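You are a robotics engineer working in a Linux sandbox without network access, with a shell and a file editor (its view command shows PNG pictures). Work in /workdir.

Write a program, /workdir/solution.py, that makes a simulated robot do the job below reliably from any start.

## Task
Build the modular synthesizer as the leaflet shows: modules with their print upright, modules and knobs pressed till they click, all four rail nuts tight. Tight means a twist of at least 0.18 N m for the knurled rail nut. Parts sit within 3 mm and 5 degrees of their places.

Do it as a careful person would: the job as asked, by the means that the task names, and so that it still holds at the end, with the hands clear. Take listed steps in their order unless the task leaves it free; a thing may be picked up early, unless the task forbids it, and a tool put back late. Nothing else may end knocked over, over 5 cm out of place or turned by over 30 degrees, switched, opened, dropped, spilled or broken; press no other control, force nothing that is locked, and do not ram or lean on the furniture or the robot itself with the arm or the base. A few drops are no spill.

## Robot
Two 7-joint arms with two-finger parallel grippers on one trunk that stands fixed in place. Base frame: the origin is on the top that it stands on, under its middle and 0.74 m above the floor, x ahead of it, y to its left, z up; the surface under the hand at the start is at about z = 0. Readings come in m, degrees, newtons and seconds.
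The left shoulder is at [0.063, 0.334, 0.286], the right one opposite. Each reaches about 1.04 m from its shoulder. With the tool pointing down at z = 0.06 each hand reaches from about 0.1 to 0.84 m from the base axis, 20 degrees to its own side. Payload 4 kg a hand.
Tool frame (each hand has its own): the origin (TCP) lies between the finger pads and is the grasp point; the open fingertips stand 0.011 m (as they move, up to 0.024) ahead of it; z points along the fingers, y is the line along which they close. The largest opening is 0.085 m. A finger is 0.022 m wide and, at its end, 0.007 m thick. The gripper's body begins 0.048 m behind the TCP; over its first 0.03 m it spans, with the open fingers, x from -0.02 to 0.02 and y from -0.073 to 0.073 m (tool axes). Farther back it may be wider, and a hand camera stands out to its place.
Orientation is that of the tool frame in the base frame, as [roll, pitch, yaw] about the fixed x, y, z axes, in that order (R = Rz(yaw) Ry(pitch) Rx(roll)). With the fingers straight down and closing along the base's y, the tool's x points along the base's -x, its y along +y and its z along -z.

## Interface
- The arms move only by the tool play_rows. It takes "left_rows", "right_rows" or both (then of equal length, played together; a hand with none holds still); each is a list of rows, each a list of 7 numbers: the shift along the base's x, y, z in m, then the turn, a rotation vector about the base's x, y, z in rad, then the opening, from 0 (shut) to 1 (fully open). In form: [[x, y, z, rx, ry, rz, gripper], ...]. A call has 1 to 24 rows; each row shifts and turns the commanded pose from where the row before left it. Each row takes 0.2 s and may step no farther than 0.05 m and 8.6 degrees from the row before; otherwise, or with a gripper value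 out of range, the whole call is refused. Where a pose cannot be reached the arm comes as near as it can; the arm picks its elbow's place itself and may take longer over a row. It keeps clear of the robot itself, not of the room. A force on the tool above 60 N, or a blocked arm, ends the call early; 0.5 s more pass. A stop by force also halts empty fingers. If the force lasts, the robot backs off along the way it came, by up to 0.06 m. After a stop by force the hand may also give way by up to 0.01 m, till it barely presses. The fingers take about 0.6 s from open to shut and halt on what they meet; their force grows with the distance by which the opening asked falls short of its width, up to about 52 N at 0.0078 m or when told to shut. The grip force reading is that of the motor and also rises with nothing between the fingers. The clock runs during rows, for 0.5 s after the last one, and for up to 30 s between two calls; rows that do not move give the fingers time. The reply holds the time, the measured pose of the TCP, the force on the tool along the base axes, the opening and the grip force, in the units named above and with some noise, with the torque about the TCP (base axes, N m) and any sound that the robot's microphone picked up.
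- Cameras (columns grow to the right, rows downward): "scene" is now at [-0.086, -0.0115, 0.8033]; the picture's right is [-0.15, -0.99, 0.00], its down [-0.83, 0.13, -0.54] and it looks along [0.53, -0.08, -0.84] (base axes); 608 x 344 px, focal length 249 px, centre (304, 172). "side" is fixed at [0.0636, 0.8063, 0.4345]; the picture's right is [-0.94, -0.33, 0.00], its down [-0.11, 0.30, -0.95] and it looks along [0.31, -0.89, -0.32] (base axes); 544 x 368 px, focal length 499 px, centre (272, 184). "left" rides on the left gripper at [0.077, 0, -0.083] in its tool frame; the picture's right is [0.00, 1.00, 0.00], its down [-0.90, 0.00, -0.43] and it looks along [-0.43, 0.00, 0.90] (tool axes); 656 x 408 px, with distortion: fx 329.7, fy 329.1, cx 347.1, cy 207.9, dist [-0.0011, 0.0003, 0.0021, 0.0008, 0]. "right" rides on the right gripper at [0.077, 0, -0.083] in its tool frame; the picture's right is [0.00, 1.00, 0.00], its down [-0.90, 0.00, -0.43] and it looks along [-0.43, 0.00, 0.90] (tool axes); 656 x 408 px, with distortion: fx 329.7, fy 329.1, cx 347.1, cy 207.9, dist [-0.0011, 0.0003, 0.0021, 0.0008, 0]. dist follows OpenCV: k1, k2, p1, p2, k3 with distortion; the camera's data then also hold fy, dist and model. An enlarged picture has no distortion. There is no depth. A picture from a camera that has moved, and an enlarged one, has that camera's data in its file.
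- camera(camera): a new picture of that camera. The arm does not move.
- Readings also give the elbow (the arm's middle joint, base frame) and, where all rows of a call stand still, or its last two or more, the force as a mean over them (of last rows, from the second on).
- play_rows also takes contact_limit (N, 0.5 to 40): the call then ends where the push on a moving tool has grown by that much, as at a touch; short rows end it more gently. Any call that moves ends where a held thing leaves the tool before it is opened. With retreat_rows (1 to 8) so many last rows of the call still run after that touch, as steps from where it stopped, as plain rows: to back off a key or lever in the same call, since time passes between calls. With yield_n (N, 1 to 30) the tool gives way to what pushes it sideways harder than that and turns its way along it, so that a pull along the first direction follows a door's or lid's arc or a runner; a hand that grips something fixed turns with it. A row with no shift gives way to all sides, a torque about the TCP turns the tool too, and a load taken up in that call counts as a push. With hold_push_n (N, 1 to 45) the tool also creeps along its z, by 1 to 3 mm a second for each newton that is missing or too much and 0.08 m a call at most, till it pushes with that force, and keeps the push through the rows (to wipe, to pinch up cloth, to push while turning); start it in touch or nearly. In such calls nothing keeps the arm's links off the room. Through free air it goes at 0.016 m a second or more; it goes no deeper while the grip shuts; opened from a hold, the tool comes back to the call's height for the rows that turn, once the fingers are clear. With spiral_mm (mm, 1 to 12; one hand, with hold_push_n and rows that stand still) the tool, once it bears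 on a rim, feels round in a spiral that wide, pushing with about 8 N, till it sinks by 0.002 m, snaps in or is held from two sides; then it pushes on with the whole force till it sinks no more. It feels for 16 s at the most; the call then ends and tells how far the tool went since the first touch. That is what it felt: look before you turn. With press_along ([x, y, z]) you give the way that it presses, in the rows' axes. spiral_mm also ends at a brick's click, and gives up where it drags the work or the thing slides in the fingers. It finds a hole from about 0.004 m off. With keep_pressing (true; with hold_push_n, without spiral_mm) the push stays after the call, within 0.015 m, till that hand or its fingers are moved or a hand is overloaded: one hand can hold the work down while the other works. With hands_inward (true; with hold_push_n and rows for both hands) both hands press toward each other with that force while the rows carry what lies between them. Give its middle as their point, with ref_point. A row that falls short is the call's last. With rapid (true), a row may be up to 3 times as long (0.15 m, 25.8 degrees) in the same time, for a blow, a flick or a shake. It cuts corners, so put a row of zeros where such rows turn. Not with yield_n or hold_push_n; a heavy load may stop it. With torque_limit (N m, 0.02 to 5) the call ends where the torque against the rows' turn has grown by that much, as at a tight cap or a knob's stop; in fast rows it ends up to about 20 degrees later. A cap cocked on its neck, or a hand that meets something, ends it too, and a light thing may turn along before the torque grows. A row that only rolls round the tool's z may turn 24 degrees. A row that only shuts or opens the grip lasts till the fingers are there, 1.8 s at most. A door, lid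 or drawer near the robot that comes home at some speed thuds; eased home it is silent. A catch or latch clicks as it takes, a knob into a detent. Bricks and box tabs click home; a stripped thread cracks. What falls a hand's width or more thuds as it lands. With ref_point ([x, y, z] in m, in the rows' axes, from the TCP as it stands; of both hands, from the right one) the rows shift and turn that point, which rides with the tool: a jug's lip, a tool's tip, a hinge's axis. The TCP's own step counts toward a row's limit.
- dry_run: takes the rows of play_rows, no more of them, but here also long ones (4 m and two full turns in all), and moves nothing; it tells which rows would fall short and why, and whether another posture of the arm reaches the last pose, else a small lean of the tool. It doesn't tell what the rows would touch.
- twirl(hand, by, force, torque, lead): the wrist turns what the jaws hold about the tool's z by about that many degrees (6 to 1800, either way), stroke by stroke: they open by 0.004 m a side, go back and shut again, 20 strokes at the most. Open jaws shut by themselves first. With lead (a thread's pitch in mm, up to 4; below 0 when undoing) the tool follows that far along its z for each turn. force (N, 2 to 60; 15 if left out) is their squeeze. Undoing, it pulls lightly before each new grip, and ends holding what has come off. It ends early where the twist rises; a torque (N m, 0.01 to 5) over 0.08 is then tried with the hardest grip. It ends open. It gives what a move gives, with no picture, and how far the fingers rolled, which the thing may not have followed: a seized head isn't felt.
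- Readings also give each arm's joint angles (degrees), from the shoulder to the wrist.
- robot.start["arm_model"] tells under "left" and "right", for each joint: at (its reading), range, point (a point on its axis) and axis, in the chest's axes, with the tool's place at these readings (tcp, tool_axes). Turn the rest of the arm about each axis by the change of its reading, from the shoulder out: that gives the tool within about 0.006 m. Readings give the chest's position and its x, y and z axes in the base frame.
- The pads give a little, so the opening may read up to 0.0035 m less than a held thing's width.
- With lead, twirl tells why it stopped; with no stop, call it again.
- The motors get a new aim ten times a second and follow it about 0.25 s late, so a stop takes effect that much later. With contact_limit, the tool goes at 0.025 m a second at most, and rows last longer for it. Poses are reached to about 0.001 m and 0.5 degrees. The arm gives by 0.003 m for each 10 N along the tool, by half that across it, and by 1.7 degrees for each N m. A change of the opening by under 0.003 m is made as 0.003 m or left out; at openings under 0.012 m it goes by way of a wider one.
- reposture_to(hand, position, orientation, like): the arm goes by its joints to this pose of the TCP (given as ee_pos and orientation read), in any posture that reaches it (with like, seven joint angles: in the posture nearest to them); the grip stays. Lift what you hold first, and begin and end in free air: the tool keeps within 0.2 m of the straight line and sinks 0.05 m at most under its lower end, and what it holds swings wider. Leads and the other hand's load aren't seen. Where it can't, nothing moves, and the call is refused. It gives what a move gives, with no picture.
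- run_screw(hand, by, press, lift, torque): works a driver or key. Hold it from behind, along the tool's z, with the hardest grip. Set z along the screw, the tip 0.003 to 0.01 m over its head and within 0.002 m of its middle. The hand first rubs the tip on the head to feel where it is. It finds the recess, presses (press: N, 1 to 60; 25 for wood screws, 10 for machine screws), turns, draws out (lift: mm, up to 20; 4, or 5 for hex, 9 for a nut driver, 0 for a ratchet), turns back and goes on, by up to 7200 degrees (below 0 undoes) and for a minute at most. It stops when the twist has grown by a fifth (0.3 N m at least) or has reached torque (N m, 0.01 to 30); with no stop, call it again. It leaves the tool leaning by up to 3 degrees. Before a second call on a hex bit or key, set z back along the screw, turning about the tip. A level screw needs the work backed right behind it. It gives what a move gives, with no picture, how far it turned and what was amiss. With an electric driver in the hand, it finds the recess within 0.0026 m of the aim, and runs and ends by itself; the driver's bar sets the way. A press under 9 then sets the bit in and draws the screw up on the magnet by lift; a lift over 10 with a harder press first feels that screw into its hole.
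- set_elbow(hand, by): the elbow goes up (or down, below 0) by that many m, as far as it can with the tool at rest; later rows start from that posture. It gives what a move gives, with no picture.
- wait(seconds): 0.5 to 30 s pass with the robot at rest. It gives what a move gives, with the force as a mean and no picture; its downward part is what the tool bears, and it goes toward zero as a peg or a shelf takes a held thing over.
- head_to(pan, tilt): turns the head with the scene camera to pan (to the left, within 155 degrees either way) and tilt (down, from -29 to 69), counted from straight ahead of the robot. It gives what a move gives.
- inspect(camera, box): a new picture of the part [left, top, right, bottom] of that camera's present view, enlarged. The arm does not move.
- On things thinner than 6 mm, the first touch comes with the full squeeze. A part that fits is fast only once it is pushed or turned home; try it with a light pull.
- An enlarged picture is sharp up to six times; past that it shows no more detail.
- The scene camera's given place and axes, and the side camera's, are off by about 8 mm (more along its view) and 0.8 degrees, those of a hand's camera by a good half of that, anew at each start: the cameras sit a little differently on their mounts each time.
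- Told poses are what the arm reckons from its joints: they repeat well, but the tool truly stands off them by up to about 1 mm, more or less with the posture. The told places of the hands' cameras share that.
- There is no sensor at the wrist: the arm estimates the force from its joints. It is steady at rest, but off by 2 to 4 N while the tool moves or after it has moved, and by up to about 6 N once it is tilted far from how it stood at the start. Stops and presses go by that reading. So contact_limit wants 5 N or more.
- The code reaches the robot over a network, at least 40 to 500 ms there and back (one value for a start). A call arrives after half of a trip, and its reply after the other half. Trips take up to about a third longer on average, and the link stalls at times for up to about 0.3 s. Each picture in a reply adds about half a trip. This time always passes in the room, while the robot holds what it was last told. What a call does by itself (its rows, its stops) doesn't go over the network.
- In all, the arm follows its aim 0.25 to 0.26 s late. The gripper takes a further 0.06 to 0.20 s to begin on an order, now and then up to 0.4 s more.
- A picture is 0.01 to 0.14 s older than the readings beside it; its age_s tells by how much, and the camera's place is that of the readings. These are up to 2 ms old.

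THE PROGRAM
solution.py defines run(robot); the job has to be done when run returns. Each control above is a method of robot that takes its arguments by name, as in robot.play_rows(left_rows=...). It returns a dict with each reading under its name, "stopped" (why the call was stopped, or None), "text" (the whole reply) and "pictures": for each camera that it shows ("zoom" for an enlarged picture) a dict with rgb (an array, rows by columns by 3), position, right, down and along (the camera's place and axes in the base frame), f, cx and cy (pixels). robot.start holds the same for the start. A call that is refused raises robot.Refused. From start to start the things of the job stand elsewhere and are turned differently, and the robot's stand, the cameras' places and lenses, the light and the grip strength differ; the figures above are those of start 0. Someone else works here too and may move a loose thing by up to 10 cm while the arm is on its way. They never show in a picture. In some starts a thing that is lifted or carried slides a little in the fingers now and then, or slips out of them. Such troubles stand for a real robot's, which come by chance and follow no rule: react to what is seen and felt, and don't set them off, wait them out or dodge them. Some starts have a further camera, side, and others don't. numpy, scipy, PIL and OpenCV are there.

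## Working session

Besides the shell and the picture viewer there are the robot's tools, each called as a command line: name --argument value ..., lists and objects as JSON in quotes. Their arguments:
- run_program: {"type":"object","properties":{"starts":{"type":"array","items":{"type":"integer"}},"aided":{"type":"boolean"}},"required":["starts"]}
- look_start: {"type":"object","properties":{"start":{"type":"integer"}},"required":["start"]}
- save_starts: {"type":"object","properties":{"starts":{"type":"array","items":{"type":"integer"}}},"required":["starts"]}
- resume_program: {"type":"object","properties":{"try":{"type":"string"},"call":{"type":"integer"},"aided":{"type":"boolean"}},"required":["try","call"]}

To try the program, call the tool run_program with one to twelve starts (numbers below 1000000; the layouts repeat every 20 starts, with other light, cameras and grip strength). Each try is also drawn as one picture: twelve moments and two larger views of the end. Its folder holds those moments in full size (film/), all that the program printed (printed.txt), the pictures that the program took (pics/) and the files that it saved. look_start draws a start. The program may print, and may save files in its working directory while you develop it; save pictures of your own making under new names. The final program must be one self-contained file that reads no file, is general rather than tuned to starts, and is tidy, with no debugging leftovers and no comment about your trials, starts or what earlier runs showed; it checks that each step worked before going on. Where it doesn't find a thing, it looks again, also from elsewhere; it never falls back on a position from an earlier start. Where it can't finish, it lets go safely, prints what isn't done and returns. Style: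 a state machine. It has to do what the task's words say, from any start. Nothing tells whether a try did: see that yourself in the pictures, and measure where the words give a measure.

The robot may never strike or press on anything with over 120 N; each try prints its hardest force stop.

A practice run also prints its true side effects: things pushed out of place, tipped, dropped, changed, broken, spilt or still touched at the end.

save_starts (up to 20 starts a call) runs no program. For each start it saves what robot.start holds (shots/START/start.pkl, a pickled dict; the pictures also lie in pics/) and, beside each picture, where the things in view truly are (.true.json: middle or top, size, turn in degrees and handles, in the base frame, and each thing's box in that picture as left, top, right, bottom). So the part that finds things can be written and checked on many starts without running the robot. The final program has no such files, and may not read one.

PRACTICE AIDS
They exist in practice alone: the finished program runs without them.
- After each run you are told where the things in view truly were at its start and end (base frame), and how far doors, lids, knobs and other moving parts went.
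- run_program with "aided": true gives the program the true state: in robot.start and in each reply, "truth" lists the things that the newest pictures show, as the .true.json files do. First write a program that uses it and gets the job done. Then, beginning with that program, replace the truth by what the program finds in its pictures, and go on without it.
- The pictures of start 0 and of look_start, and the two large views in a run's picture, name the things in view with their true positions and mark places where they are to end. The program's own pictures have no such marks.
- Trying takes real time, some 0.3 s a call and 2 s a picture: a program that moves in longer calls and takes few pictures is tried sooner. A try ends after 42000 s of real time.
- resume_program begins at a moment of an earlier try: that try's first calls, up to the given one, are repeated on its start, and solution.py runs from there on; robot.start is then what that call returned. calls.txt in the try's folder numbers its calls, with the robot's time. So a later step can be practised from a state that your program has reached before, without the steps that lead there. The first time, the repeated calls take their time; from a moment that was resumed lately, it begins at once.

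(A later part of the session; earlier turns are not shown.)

View /workdir/w/sc0.png

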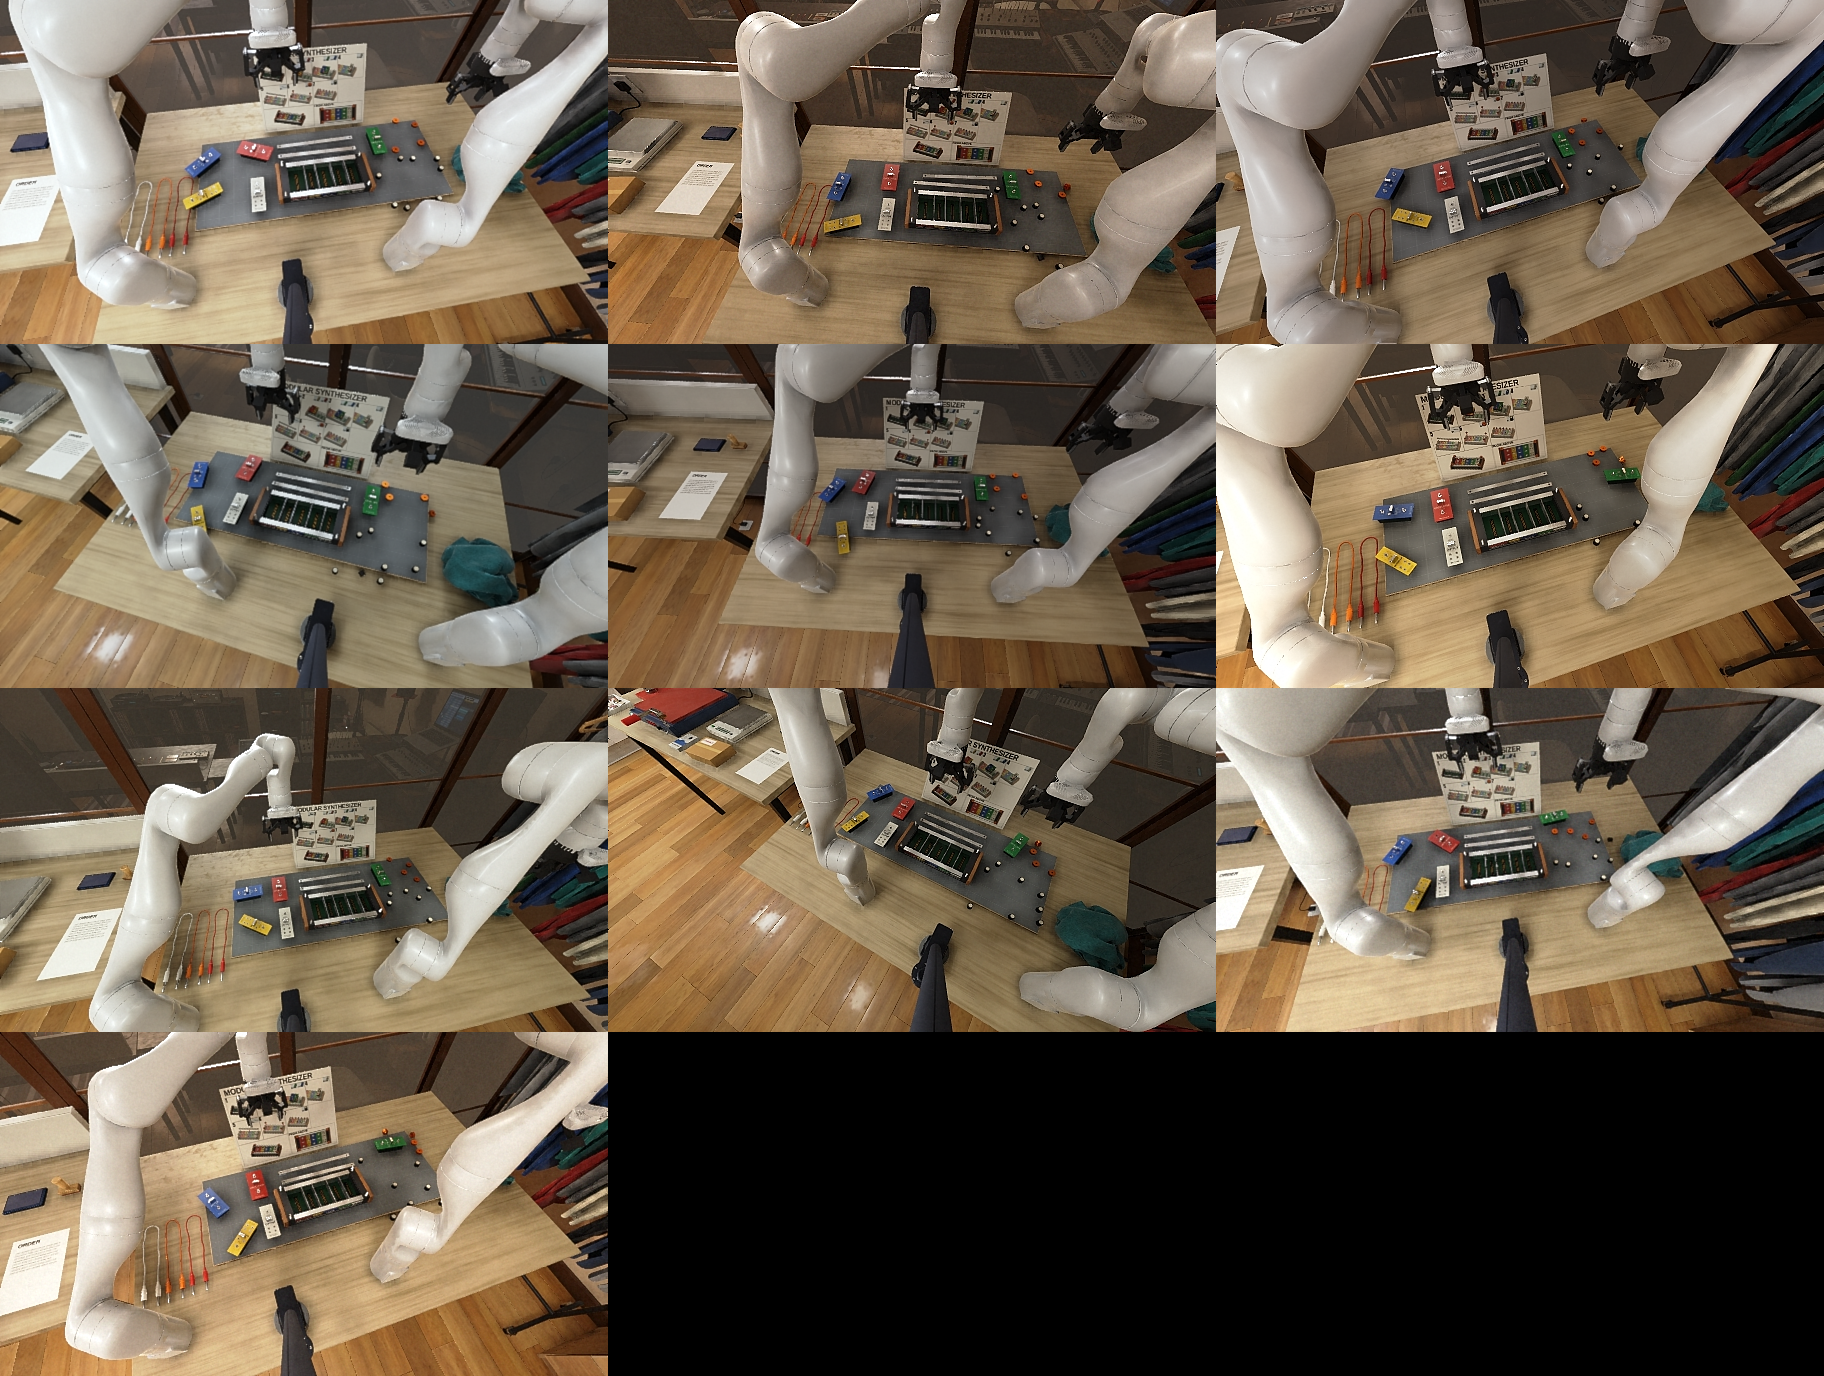

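View /workdir/w/sc1.png

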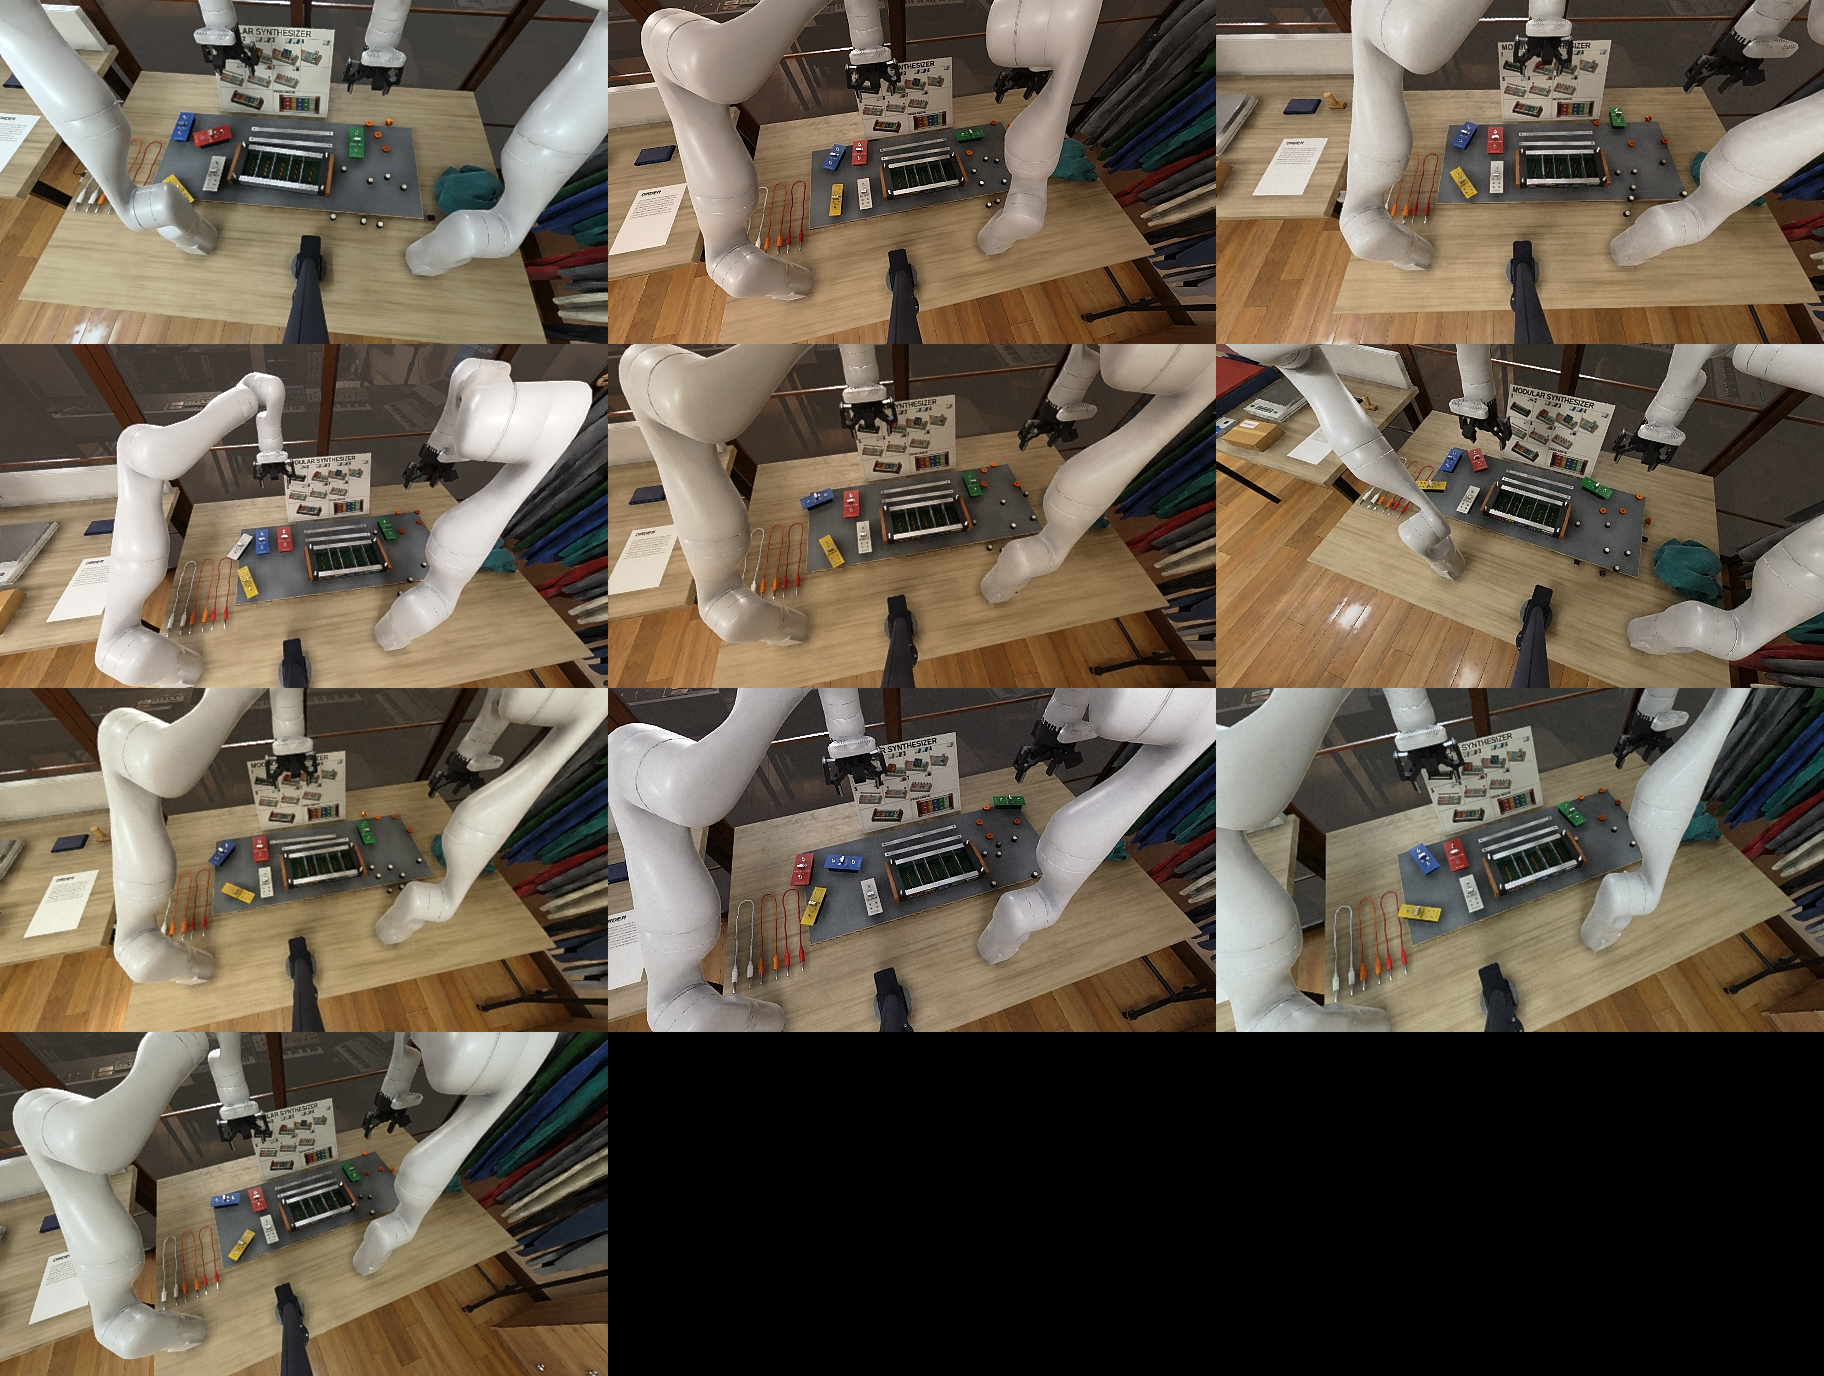

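```bash
cd /workdir; python3 -c "
import json,glob,pickle
for s in range(8,20):
    th={}
    for f in glob.glob(f'shots/{s}/pics/*.true.json'):
        for t in json.load(open(f))['things']:
            th[(t['name'],tuple(t['centre']))]=t
    st=pickle.load(open(f'shots/{s}/start.pkl','rb'))
    print('=== ',s, st['left_ee_pos'], st['right_ee_pos'],list(st['pictures']))
    last=None
    for k in sorted(th):
        t=th[k]
        if t['name']!=last: print('\n  ',t['name'].split()[-1 if 'module' not in t['name'][3:] else 0],end=' ')
        last=t['name']
        print(t['centre'],int(t['yaw']),('T%d'%t['tilt'] if t['tilt'] else ''),end=' ')
    print()
" | grep -v '^$'
cat > solution.py <<'EOF'
import numpy as np, cv2
def run(robot):
    s=robot.start
    def save(n,r,c='zoom'):
        p=r['pictures'][c]; cv2.imwrite(n+'.png',p['rgb'][:,:,::-1]); print(n,p['rgb'].shape,{k:v for k,v in p.items() if k!='rgb'})
    r=robot.play_rows(left_rows=[[0,0.05,0,0,0,0,1]]*6)
    print(r['text']); print(r.keys(), r['pictures'].keys())
    r=robot.inspect(camera='scene',box=[255,40,375,135]); save('leaf',r); print(r['text'])
    r=robot.inspect(camera='scene',box=[255,40,315,85]); save('leaf1',r)
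    r=robot.inspect(camera='scene',box=[270,130,380,210]); save('case',r)
    r=robot.inspect(camera='side',box=[50,70,240,250]); save('leafs',r)
    r=robot.inspect(camera='side',box=[220,160,360,270]); save('cases',r)
    r=robot.inspect(camera='right',box=[320,60,600,280]); save('rr',r)
EOF
```

```text
===  8 [0.459, 0.029, 0.3725] [0.3524, -0.2948, 0.3476] ['scene', 'right', 'left', 'side']
   rail [0.425, 0.0, 0.017] -91  [0.475, 0.0, 0.017] -89  
   envelope [0.51, -0.256, 0.035] -173  
   filter [0.437, 0.421, 0.035] 58  
   nut [0.391, -0.37, 0.019] 90  [0.429, -0.313, 0.019] -148  [0.438, -0.245, 0.019] -25  [0.464, -0.424, 0.019] -162  
   case [0.3, 0.0, 0.046] -90  
   knob [0.271, -0.261, 0.02] -32  [0.288, -0.215, 0.02] 180  [0.364, -0.42, 0.02] 99  [0.367, -0.48, 0.009] -8 T90 
   oscillator [0.455, 0.234, 0.035] -41  
   output [0.27, 0.235, 0.035] -90  
   wobbler [0.231, 0.325, 0.035] 65  
===  9 [0.5369, -0.0853, 0.2789] [0.1723, -0.6617, 0.321] ['scene', 'right', 'left', 'side']
   rail [0.475, -0.25, 0.017] -91  [0.525, -0.25, 0.017] -89  
   envelope [0.519, -0.581, 0.035] 174  
   filter [0.457, 0.161, 0.035] -63  
   nut [0.45, -0.685, 0.019] -128  [0.501, -0.691, 0.019] -179  [0.551, -0.713, 0.013] -177 T90 [0.604, -0.612, 0.013] 89 T90 
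   case [0.36, -0.225, 0.046] -89  
   knob [0.211, -0.441, 0.009] 20  [0.281, -0.62, 0.02] -33  [0.329, -0.506, 0.02] -93  [0.395, -0.643, 0.02] 171  
   oscillator [0.485, -0.005, 0.035] -90  
   output [0.32, -0.015, 0.035] -90  
   wobbler [0.288, 0.084, 0.035] 46  
===  10 [0.4808, 0.2527, 0.2759] [0.4433, -0.1239, 0.2758] ['scene', 'right', 'left', 'side']
   rail [0.425, 0.1, 0.017] -91  [0.475, 0.1, 0.017] -89  
   envelope [0.435, -0.135, 0.035] -90  
   filter [0.451, 0.499, 0.035] -88  
   nut [0.426, -0.243, 0.019] -20  [0.484, -0.216, 0.019] -60  [0.535, -0.185, 0.019] 64  [0.552, -0.264, 0.013] -90 T90 
   case [0.304, 0.113, 0.046] 86  
   knob [0.156, -0.16, 0.009] -117  [0.28, -0.292, 0.02] 152  [0.295, -0.183, 0.02] -157  [0.315, -0.241, 0.02] 86  
   oscillator [0.419, 0.381, 0.035] -157  
   output [0.27, 0.335, 0.035] -90  
   wobbler [0.196, 0.437, 0.035] -41  
===  11 [0.4593, -0.0201, 0.3732] [0.3895, -0.4298, 0.3469] ['scene', 'right', 'left', 'side']
   rail [0.475, -0.15, 0.017] -91  [0.525, -0.15, 0.017] -89  
   envelope [0.519, -0.408, 0.035] 0  
   filter [0.517, 0.193, 0.035] -116  
   nut [0.431, -0.377, 0.019] 24  [0.461, -0.585, 0.019] 45  [0.548, -0.622, 0.013] 178 T90 [0.577, -0.551, 0.019] -76  
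   case [0.35, -0.15, 0.046] -90  
   knob [0.267, -0.468, 0.02] -35  [0.316, -0.592, 0.02] -54  [0.369, -0.479, 0.02] 84  [0.387, -0.436, 0.02] 78  
   oscillator [0.52, 0.087, 0.035] -97  
   output [0.32, 0.085, 0.035] -90  
   wobbler [0.316, 0.191, 0.035] 83  
===  12 [0.4561, -0.0575, 0.3727] [0.3968, -0.4857, 0.3622] ['scene', 'right', 'left', 'side']
   rail [0.475, -0.15, 0.017] -91  [0.525, -0.15, 0.017] -89  
   envelope [0.597, -0.415, 0.034] 83 T12 
   filter [0.513, 0.217, 0.035] -112  
   nut [0.466, -0.447, 0.019] 9  [0.476, -0.583, 0.019] 139  [0.575, -0.327, 0.019] -162  [0.603, -0.559, 0.013] -87 T90 
   case [0.35, -0.15, 0.046] -90  
   knob [0.201, -0.531, 0.009] -69  [0.232, -0.387, 0.02] -67  [0.246, -0.58, 0.02] -133  [0.34, -0.427, 0.02] 68  
   oscillator [0.485, 0.095, 0.035] -90  
   output [0.32, 0.085, 0.035] -90  
   wobbler [0.299, 0.204, 0.035] -55  
===  13 [0.5433, -0.0015, 0.3108] [0.4109, -0.4789, 0.3584] ['scene', 'right', 'left', 'side']
   rail [0.472, -0.258, 0.017] -91  [0.522, -0.259, 0.017] -90  
   envelope [0.48, -0.493, 0.035] -91  
   filter [0.487, 0.087, 0.035] -91  
   nut [0.461, -0.565, 0.019] 94  [0.504, -0.676, 0.019] 83  [0.568, -0.701, 0.019] -34  [0.579, -0.6, 0.019] 55  
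   case [0.347, -0.256, 0.046] -91  
   knob [0.181, -0.537, 0.009] 103  [0.185, -0.432, 0.009] -87  [0.279, -0.686, 0.02] -55  [0.282, -0.579, 0.02] -128  
   oscillator [0.486, -0.013, 0.035] -91  
   output [0.474, 0.181, 0.035] 59  
   wobbler [0.307, 0.147, 0.035] 111  
===  14 [0.4598, -0.0076, 0.3731] [0.3854, -0.4946, 0.3164] ['scene', 'right', 'left', 'side']
   rail [0.475, -0.15, 0.017] -91  [0.525, -0.15, 0.017] -89  
   envelope [0.485, -0.385, 0.035] -90  
   filter [0.529, 0.258, 0.035] -162  
   nut [0.458, -0.579, 0.019] 98  [0.484, -0.441, 0.019] -70  [0.558, -0.469, 0.019] -138  [0.585, -0.524, 0.019] -92  
   case [0.35, -0.15, 0.046] -90  
   knob [0.184, -0.41, 0.009] 44  [0.268, -0.482, 0.02] -105  [0.288, -0.574, 0.02] 166  [0.381, -0.487, 0.02] 17  
   oscillator [0.478, 0.123, 0.035] -93  
   output [0.32, 0.085, 0.035] -90  
   wobbler [0.285, 0.203, 0.035] -66  
===  15 [0.3645, 0.281, 0.3267] [0.4385, -0.1373, 0.3124] ['scene', 'right', 'left', 'side']
   rail [0.475, 0.15, 0.017] -91  [0.525, 0.15, 0.017] -89  
   envelope [0.548, -0.091, 0.035] -17  
   filter [0.486, 0.551, 0.035] 94  
   nut [0.454, -0.138, 0.019] 176  [0.473, -0.314, 0.013] 0 T90 [0.479, -0.212, 0.019] -7  [0.571, -0.268, 0.019] -94  
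   case [0.35, 0.15, 0.046] -90  
   knob [0.206, -0.181, 0.009] 106 T90 [0.237, -0.221, 0.02] 101  [0.389, -0.309, 0.009] 0 T90 [0.399, -0.166, 0.02] 168  
   oscillator [0.529, 0.442, 0.035] -50  
   output [0.32, 0.385, 0.035] -90  
   wobbler [0.331, 0.566, 0.035] -163  
===  16 [0.4554, -0.0633, 0.3729] [0.4146, -0.5821, 0.2874] ['scene', 'right', 'left', 'side']
   rail [0.475, -0.15, 0.017] -91  [0.514, -0.1, 0.017] 86  
   envelope [0.485, -0.385, 0.035] -90  
   filter [0.496, 0.258, 0.035] -126  
   nut [0.469, -0.595, 0.019] 0  [0.563, -0.561, 0.019] 149  [0.576, -0.478, 0.019] -118  [0.612, -0.426, 0.013] 78 T90 
   case [0.35, -0.15, 0.046] -90  
   knob [0.203, -0.393, 0.009] -148  [0.268, -0.367, 0.02] 38  [0.298, -0.43, 0.02] -73  [0.306, -0.563, 0.02] -60  
   oscillator [0.485, 0.095, 0.035] -90  
   output [0.32, 0.085, 0.035] -90  
   wobbler [0.293, 0.195, 0.035] -34  
===  17 [0.4556, -0.0589, 0.3678] [0.3664, -0.509, 0.3659] ['scene', 'right', 'left', 'side']
   rail [0.475, -0.25, 0.017] -91  [0.525, -0.25, 0.017] -89  
   envelope [0.575, -0.658, 0.035] 163  
   filter [0.479, 0.05, 0.035] -22  
   nut [0.439, -0.504, 0.019] -122  [0.473, -0.641, 0.019] -61  [0.515, -0.497, 0.019] -149  [0.58, -0.559, 0.019] 147  
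   case [0.35, -0.25, 0.046] -90  
   knob [0.188, -0.423, 0.009] -18  [0.237, -0.578, 0.02] 113  [0.394, -0.52, 0.02] -131  [0.4, -0.59, 0.02] 97  
   oscillator [0.495, 0.191, 0.035] -104  
   output [0.32, -0.015, 0.035] -90  
   wobbler [0.343, 0.167, 0.035] 63  
===  18 [0.4587, -0.0304, 0.3727] [0.4101, -0.5827, 0.3074] ['scene', 'right', 'left', 'side']
   rail [0.475, -0.25, 0.017] -91  [0.525, -0.25, 0.017] -89  
   envelope [0.505, -0.475, 0.035] -80  
   filter [0.513, 0.103, 0.035] 108  
   nut [0.447, -0.583, 0.019] 148  [0.494, -0.687, 0.019] 110  [0.579, -0.562, 0.019] 27  [0.581, -0.661, 0.019] 113  
   case [0.35, -0.25, 0.046] -90  
   knob [0.182, -0.433, 0.009] -125  [0.215, -0.619, 0.009] -30  [0.274, -0.688, 0.02] 25  [0.415, -0.689, 0.02] 164  
   oscillator [0.485, -0.005, 0.035] -90  
   output [0.32, -0.015, 0.035] -90  
   wobbler [0.315, 0.152, 0.035] -29  
===  19 [0.458, -0.0347, 0.373] [0.3861, -0.4803, 0.3422] ['scene', 'right', 'left', 'side']
   rail [0.475, -0.25, 0.017] -91  [0.525, -0.25, 0.017] -89  
   envelope [0.485, -0.485, 0.035] -90  
   filter [0.533, 0.133, 0.035] 169  
   nut [0.43, -0.699, 0.019] 57  [0.453, -0.646, 0.019] -47  [0.456, -0.565, 0.019] -58  [0.584, -0.625, 0.019] -42  
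   case [0.35, -0.25, 0.046] -90  
   knob [0.191, -0.556, 0.009] 158  [0.195, -0.453, 0.009] 127  [0.246, -0.673, 0.02] 55  [0.321, -0.505, 0.02] -31  
   oscillator [0.485, -0.005, 0.035] -90  
   output [0.32, -0.015, 0.035] -90  
   wobbler [0.291, 0.105, 0.035] 43  
```

run_program --starts '[0]' --aided true

```text
start 0: the program ran to its end; ended at 4 s after 7 calls; force stops 0; side effects: none; picture: runs/002_start0/film.png
truly, at the start (base frame, m): module case middle [0.35, -0.15, 0.046], turned -90.0 degrees; clamp rail middle [0.475, -0.15, 0.017], turned -91.0 degrees; clamp rail middle [0.525, -0.15, 0.017], turned -89.0 degrees; oscillator module middle [0.507, 0.086, 0.035], turned -24.0 degrees; wobbler module middle [0.342, 0.27, 0.035], turned 24.0 degrees; filter module middle [0.482, 0.277, 0.035], turned -138.0 degrees; envelope module middle [0.485, -0.385, 0.035], turned -90.0 degrees; output module middle [0.32, 0.085, 0.035], turned -90.0 degrees; knurled rail nut middle [0.439, -0.452, 0.019], turned -172.0 degrees; knurled rail nut middle [0.457, -0.563, 0.019], turned -95.0 degrees; knurled rail nut middle [0.585, -0.505, 0.019], turned 157.0 degrees; knurled rail nut middle [0.552, -0.576, 0.019], turned 161.0 degrees; module knob middle [0.22, -0.375, 0.009], turned -24.0 degrees; module knob middle [0.332, -0.591, 0.02], turned -1.0 degrees; module knob middle [0.398, -0.458, 0.02], turned 122.0 degrees; module knob middle [0.22, -0.537, 0.009], turned -175.0 degrees
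truly, at the end (base frame, m): module case middle [0.35, -0.15, 0.046], turned -90.0 degrees; clamp rail middle [0.475, -0.15, 0.017], turned -91.0 degrees; clamp rail middle [0.525, -0.15, 0.017], turned -89.0 degrees; oscillator module middle [0.507, 0.086, 0.035], turned -24.0 degrees; wobbler module middle [0.342, 0.27, 0.035], turned 24.0 degrees; filter module middle [0.482, 0.277, 0.035], turned -138.0 degrees; envelope module middle [0.485, -0.385, 0.035], turned -90.0 degrees; output module middle [0.32, 0.085, 0.035], turned -90.0 degrees; knurled rail nut middle [0.439, -0.452, 0.019], turned -172.0 degrees; knurled rail nut middle [0.457, -0.563, 0.019], turned -95.0 degrees; knurled rail nut middle [0.585, -0.505, 0.019], turned 157.0 degrees; knurled rail nut middle [0.552, -0.576, 0.019], turned 161.0 degrees; module knob middle [0.22, -0.375, 0.009], turned -24.0 degrees; module knob middle [0.332, -0.591, 0.02], turned -1.0 degrees; module knob middle [0.398, -0.458, 0.02], turned 122.0 degrees; module knob middle [0.22, -0.537, 0.009], turned -175.0 degrees
0.0, -179.9]
right_ft_force: [0.2, 0.3, -0.3]
right_wrist_torque: [-0.01, 0.08, 0.0]
right_gripper_width: 0.0851
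right_gripper_force: 0.1
right_joint angles: [-19.7, 20.8, 21.5, 88.3, -7.8, 72.3, -137.5]
right_elbow: [0.2011, -0.3868, 0.678]
left joints allow a turn about the tool's z of: [0.0, -360.0]
chest position: [0.0, -0.0001, 0.286]
chest axes: [[1.0, 0.0, 0.0], [0.0, 1.0, 0.0], [0.0, 0.0, 1.0]]
head pan, tilt: [-8.9, 57.6]
dict_keys(['stopped', 'text', 'clock', 'left_ee_pos', 'left_orientation', 'left_ft_force', 'left_wrist_torque', 'left_gripper_width', 'left_gripper_force', 'left_joint angles', 'left_elbow', 'right_ee_pos', 'right_orientation', 'right_ft_force', 'right_wrist_torque', 'right_gripper_width', 'right_gripper_force', 'right_joint angles', 'right_elbow', "left joints allow a turn about the tool's z of", 'chest position', 'chest axes', 'head pan, tilt', 'truth', 'pictures']) dict_keys([])
leaf (344, 608, 3) {'position': array([-0.086 , -0.0115,  0.8033]), 'right': array([-0.1541, -0.9881,  0.    ]), 'down': array([-0.8347,  0.1302, -0.5351]), 'along': array([ 0.5287, -0.0824, -0.8448]), 'f': 901.2, 'cx': 264.2, 'cy': 478.0, 'age_s': 0.131}
3.62 times; it has an f, cx and cy of its own
leaf1 (344, 608, 3) {'position': array([-0.086 , -0.0115,  0.8033]), 'right': array([-0.1541, -0.9881,  0.    ]), 'down': array([-0.8347,  0.1302, -0.5351]), 'along': array([ 0.5287, -0.0825, -0.8448]), 'f': 1902.6, 'cx': 449.2, 'cy': 1009.1, 'age_s': 0.108}
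case (344, 608, 3) {'position': array([-0.086 , -0.0115,  0.8033]), 'right': array([-0.1541, -0.9881,  0.    ]), 'down': array([-0.8347,  0.1302, -0.5351]), 'along': array([ 0.5287, -0.0825, -0.8448]), 'f': 1070.2, 'cx': 213.7, 'cy': 180.6, 'age_s': 0.131}
leafs (368, 544, 3) {'position': array([0.0636, 0.8063, 0.4345]), 'right': array([-0.9439, -0.3304,  0.    ]), 'down': array([-0.1059,  0.3026, -0.9472]), 'along': array([ 0.3129, -0.894 , -0.3206]), 'f': 1020.3, 'cx': 531.6, 'cy': 233.1, 'age_s': 0.133}
cases (368, 544, 3) {'position': array([0.0636, 0.8063, 0.4345]), 'right': array([-0.9439, -0.3304,  0.    ]), 'down': array([-0.1059,  0.3026, -0.9472]), 'along': array([ 0.3129, -0.894 , -0.3206]), 'f': 1669.6, 'cx': 211.8, 'cy': 80.3, 'age_s': 0.123}
rr (412, 656, 3) {'position': array([ 0.3494, -0.5834,  0.3554]), 'right': array([-0.0024,  1.    , -0.    ]), 'down': array([0.9028, 0.0022, 0.4299]), 'along': array([ 0.4299,  0.001 , -0.9029]), 'f': 613.7, 'cx': 117.7, 'cy': 277.2, 'age_s': 0.114}
```

```bash
cd /workdir; ls -R runs/002_start0 | head -40; cat runs/002_start0/calls.txt; python3 -c "
import cv2,numpy as np
d='runs/002_start0/'
ims=[cv2.resize(cv2.imread(d+n+'.png'),(900,560),interpolation=cv2.INTER_CUBIC) for n in 'leaf leaf1 case leafs cases rr'.split()]
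cv2.imwrite('w/a.png',np.vstack([np.hstack(ims[i*2:i*2+2]) for i in range(3)]))
"
```

```text
runs/002_start0:
calls.txt
case.png
cases.png
film
film.png
leaf.png
leaf1.png
leafs.png
pics
printed.txt
rr.png
solution.py

runs/002_start0/film:
00_0s.png
01_0s.png
02_0s.png
03_0s.png
04_0s.png
05_0s.png
06_4s.png
07_4s.png
08_4s.png
09_4s.png
10_4s.png
11_4s.png

runs/002_start0/pics:
000_left.json
000_left.png
000_right.json
000_right.png
000_scene.json
000_scene.png
000_side.json
000_side.png
002_zoom.json
002_zoom.png
003_zoom.json
1 2.6 s play_rows
2 2.8 s inspect
3 3.1 s inspect
4 3.4 s inspect
5 3.7 s inspect
6 4.0 s inspect
7 4.3 s inspect
```

View /workdir/w/a.png

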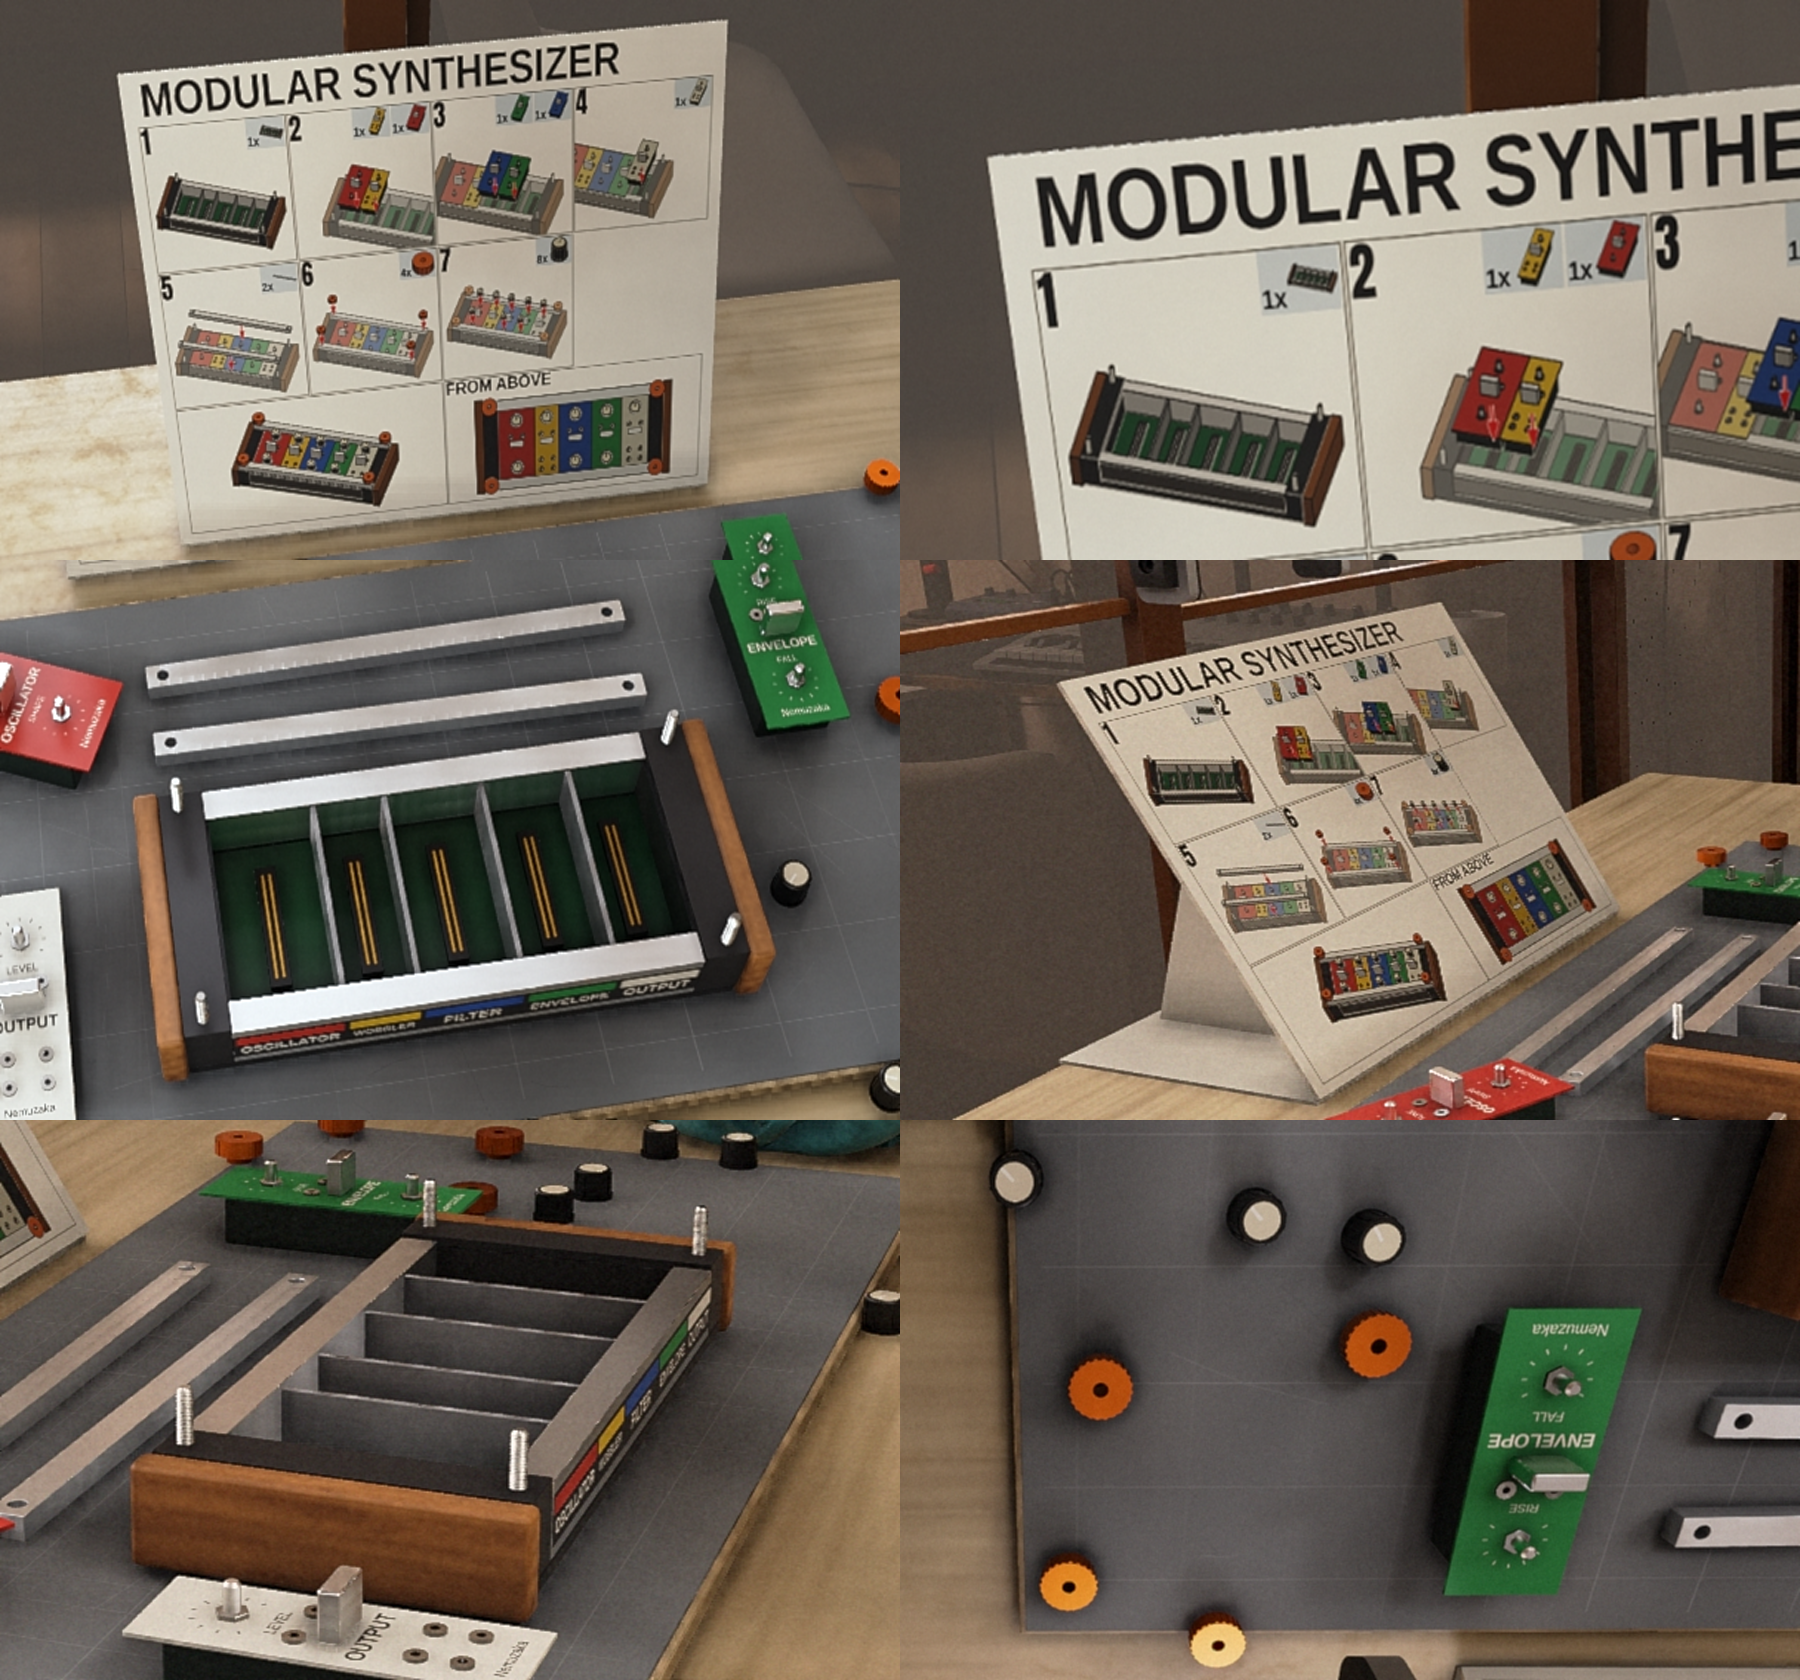

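View /workdir/runs/002_start0/film.png

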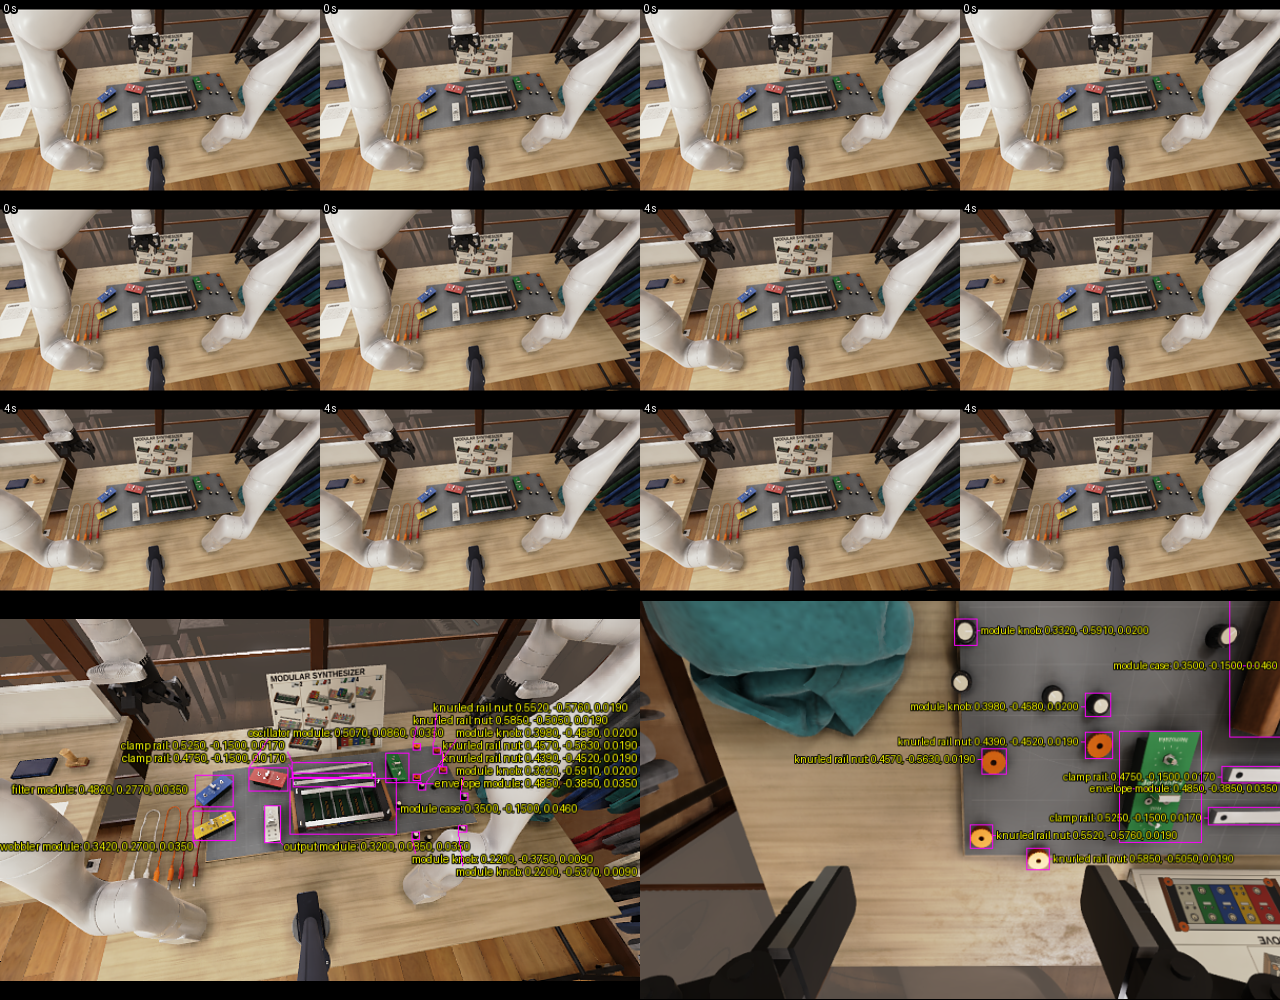

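```bash
cd /workdir; mkdir -p src
cat > src/dev.py <<'EOF'
import numpy as np, cv2, pickle, json
from scipy.spatial.transform import Rotation as Rot
def Rz(a): return Rot.from_euler('z',a,degrees=True).as_matrix()
def down(yaw): return Rz(yaw)@np.diag([-1.,1,-1])
class D:
    def __init__(s,robot):
        s.r=robot; s.last=robot.start; s.grip={h:min(1,robot.start[h+'_gripper_width']/0.085) for h in('left','right')}; s.log={}
    def pose(s,h):
        return np.array(s.last[h+'_ee_pos'],float),Rot.from_euler('xyz',s.last[h+'_orientation'],degrees=True).as_matrix()
    def rows(s,h,rows,**k):
        for i in range(0,len(rows),24):
            s.last=s.r.play_rows(**{h+'_rows':[[float(v) for v in r] for r in rows[i:i+24]]},**k)
            if s.last['stopped']: print('STOP',s.last['stopped']); break
        return s.last
    def go(s,h,p=None,R=None,g=None,step=0.045,rv=None,**k):
        p0,R0=s.pose(h)
        d=np.zeros(3) if p is None else np.array(p)-p0
        if rv is None: rv=np.zeros(3) if R is None else Rot.from_matrix(R@R0.T).as_rotvec()
        if g is not None: s.grip[h]=g
        n=int(max(1,np.ceil(np.linalg.norm(d)/step),np.ceil(np.degrees(np.linalg.norm(rv))/8)))
        s.rows(h,[list(d/n)+list(np.array(rv)/n)+[s.grip[h]]]*n,**k)
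        s.show(h,'go %s'%(None if p is None else np.round(p,4)))
    def show(s,h,m=''):
        l=s.last; t=l['text'].split('\n')
        extra=[x for x in t if not x.startswith(('left_','right_','chest','head','clock'))]
        print(m,'->',l[h+'_ee_pos'],l[h+'_orientation'],'F',l[h+'_ft_force'],'T',l[h+'_wrist_torque'],'w',l[h+'_gripper_width'],l[h+'_gripper_force'],'q',l[h+'_joint angles'],'t',l['clock'],extra)
    def pic(s,name,cam,box=None):
        r=s.r.camera(camera=cam) if box is None else s.r.inspect(camera=cam,box=[float(b) for b in box])
        p=r['pictures'][cam if box is None else 'zoom']
        cv2.imwrite(name+'.png',p['rgb'][:,:,::-1])
        s.log[name]=dict(p,last={k:v for k,v in s.last.items() if k not in('pictures','truth')},cam=cam)
        pickle.dump(s.log,open('log.pkl','wb'))
        return p
    def zoom_at(s,name,cam,P,size):
        c=s.r.start['pictures'][cam]
        p,R=s.pose(cam); C=p+R@np.array([.077,0,-.083]); v=R.T@(np.array(P)-C)
        z=v@np.array([-.43,0,.9028]); u=c['cx']+c['f']*v[1]/z; w=c['cy']+c['f']*(v@np.array([-.9028,0,-.43]))/z
        H,W=c['rgb'].shape[:2]; hw=c['f']*size/z/2; hh=hw*H/W
        return s.pic(name,cam,[max(0,u-hw),max(0,w-hh),min(W,u+hw),min(H,w+hh)])
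def tilt(yaw,a): return down(yaw)@Rot.from_euler('y',a,degrees=True).as_matrix()
EOF
cat > mk.sh <<'EOF'
#!/bin/bash
cat "$@" > /workdir/solution.py
EOF
chmod +x mk.sh
cat > w/e1.py <<'EOF'
def run(robot):
    d=D(robot)
    d.go('left',[0.40,0.28,0.30])
    d.pic('leafA','scene',[262,85,322,132]); d.pic('leafB','scene',[312,95,368,128]); d.pic('leafC','scene',[258,55,318,95]);d.pic('leafD','scene',[305,52,368,92])
    # camera straight down: tool tilted
    Rs=tilt(0,25.5)
    def over(h,P,dist,R):
        along=R@np.array([-.43,0,.9028]); C=np.array(P)-along*dist
        d.go(h,C-R@np.array([.077,0,-.083]),R)
    print(Rs@np.array([-.43,0,.9028]))
    over('right',[0.35,-0.15,0.06],0.30,Rs)
    d.pic('case','right')
    d.zoom_at('caseL','right',[0.35,-0.07,0.06],0.25); d.zoom_at('caseR','right',[0.35,-0.23,0.06],0.25)
    over('right',[0.35,-0.293,0.06],0.2,Rs); d.pic('case2','right')
    d.zoom_at('stud1','right',[0.29,-0.293,0.06],0.07); d.zoom_at('stud2','right',[0.41,-0.293,0.06],0.07);d.zoom_at('slot','right',[0.35,-0.255,0.04],0.2)
    over('right',[0.485,-0.385,0.04],0.2,Rs); d.zoom_at('env','right',[0.485,-0.385,0.04],0.23)
    d.zoom_at('railend','right',[0.475,-0.293,0.022],0.07); d.zoom_at('nut','right',[0.439,-0.452,0.026],0.07);d.zoom_at('knob','right',[0.398,-0.458,0.026],0.07)
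    d.go('right',[0.3,-0.5,0.25],down(0))
    d.pic('knobs','right')
    for n,P in dict(out=[.32,.085,.04],osc=[.507,.086,.04],fil=[.482,.277,.04],wob=[.342,.27,.04]).items():
        over('left',P,0.2,Rs); d.zoom_at(n,'left',P,0.23)
    d.pic('sideA','side',[270,160,360,221]);d.pic('sideB','side',[225,230,315,291]);d.pic('sideC','side',[170,275,260,360]);d.pic('sideD','side',[235,145,325,206])
    d.go('left',g=0.3); d.go('left');d.go('left'); d.pic('fing','left')
    d.go('left',g=0.0); d.go('left');d.go('left'); d.pic('fing0','left')
    print(robot.dry_run(left_rows=[[0,0,0,0,0,-1,1],[0,0,0,0,0,-1,1],[0,0,0,0,0,-1,1],[0,0,0,0,0,6,1]]))
EOF
./mk.sh src/dev.py w/e1.py
cat > w/m.py <<'EOF'
import sys,cv2,numpy as np,glob,os
# montage: m.py rundir cols width names...
d=sys.argv[1]
if not os.path.isdir(d): d=sorted(glob.glob('/workdir/runs/%s*'%d))[-1]
cols=int(sys.argv[2]); W=int(sys.argv[3]); H=int(W*408/656); ims=[]
for n in sys.argv[4:]:
  for f in sorted(glob.glob(os.path.join(d,n+'.png'))+glob.glob(os.path.join(d,n+'.jpg'))):
    i=cv2.imread(f); k=min(W/i.shape[1],H/i.shape[0]); i=cv2.resize(i,None,fx=k,fy=k,interpolation=cv2.INTER_CUBIC if k>1 else cv2.INTER_AREA)
    o=np.zeros((H,W,3),np.uint8); o[:min(H,i.shape[0]),:min(W,i.shape[1])]=i[:H,:W]
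    cv2.putText(o,os.path.basename(f)[:-4],(4,14),0,0.5,(0,255,255),1); ims.append(o)
while len(ims)%cols: ims.append(np.zeros((H,W,3),np.uint8))
cv2.imwrite('/workdir/w/a.png',np.vstack([np.hstack(ims[i:i+cols]) for i in range(0,len(ims),cols)]))
EOF
```

```text
(no output)
```

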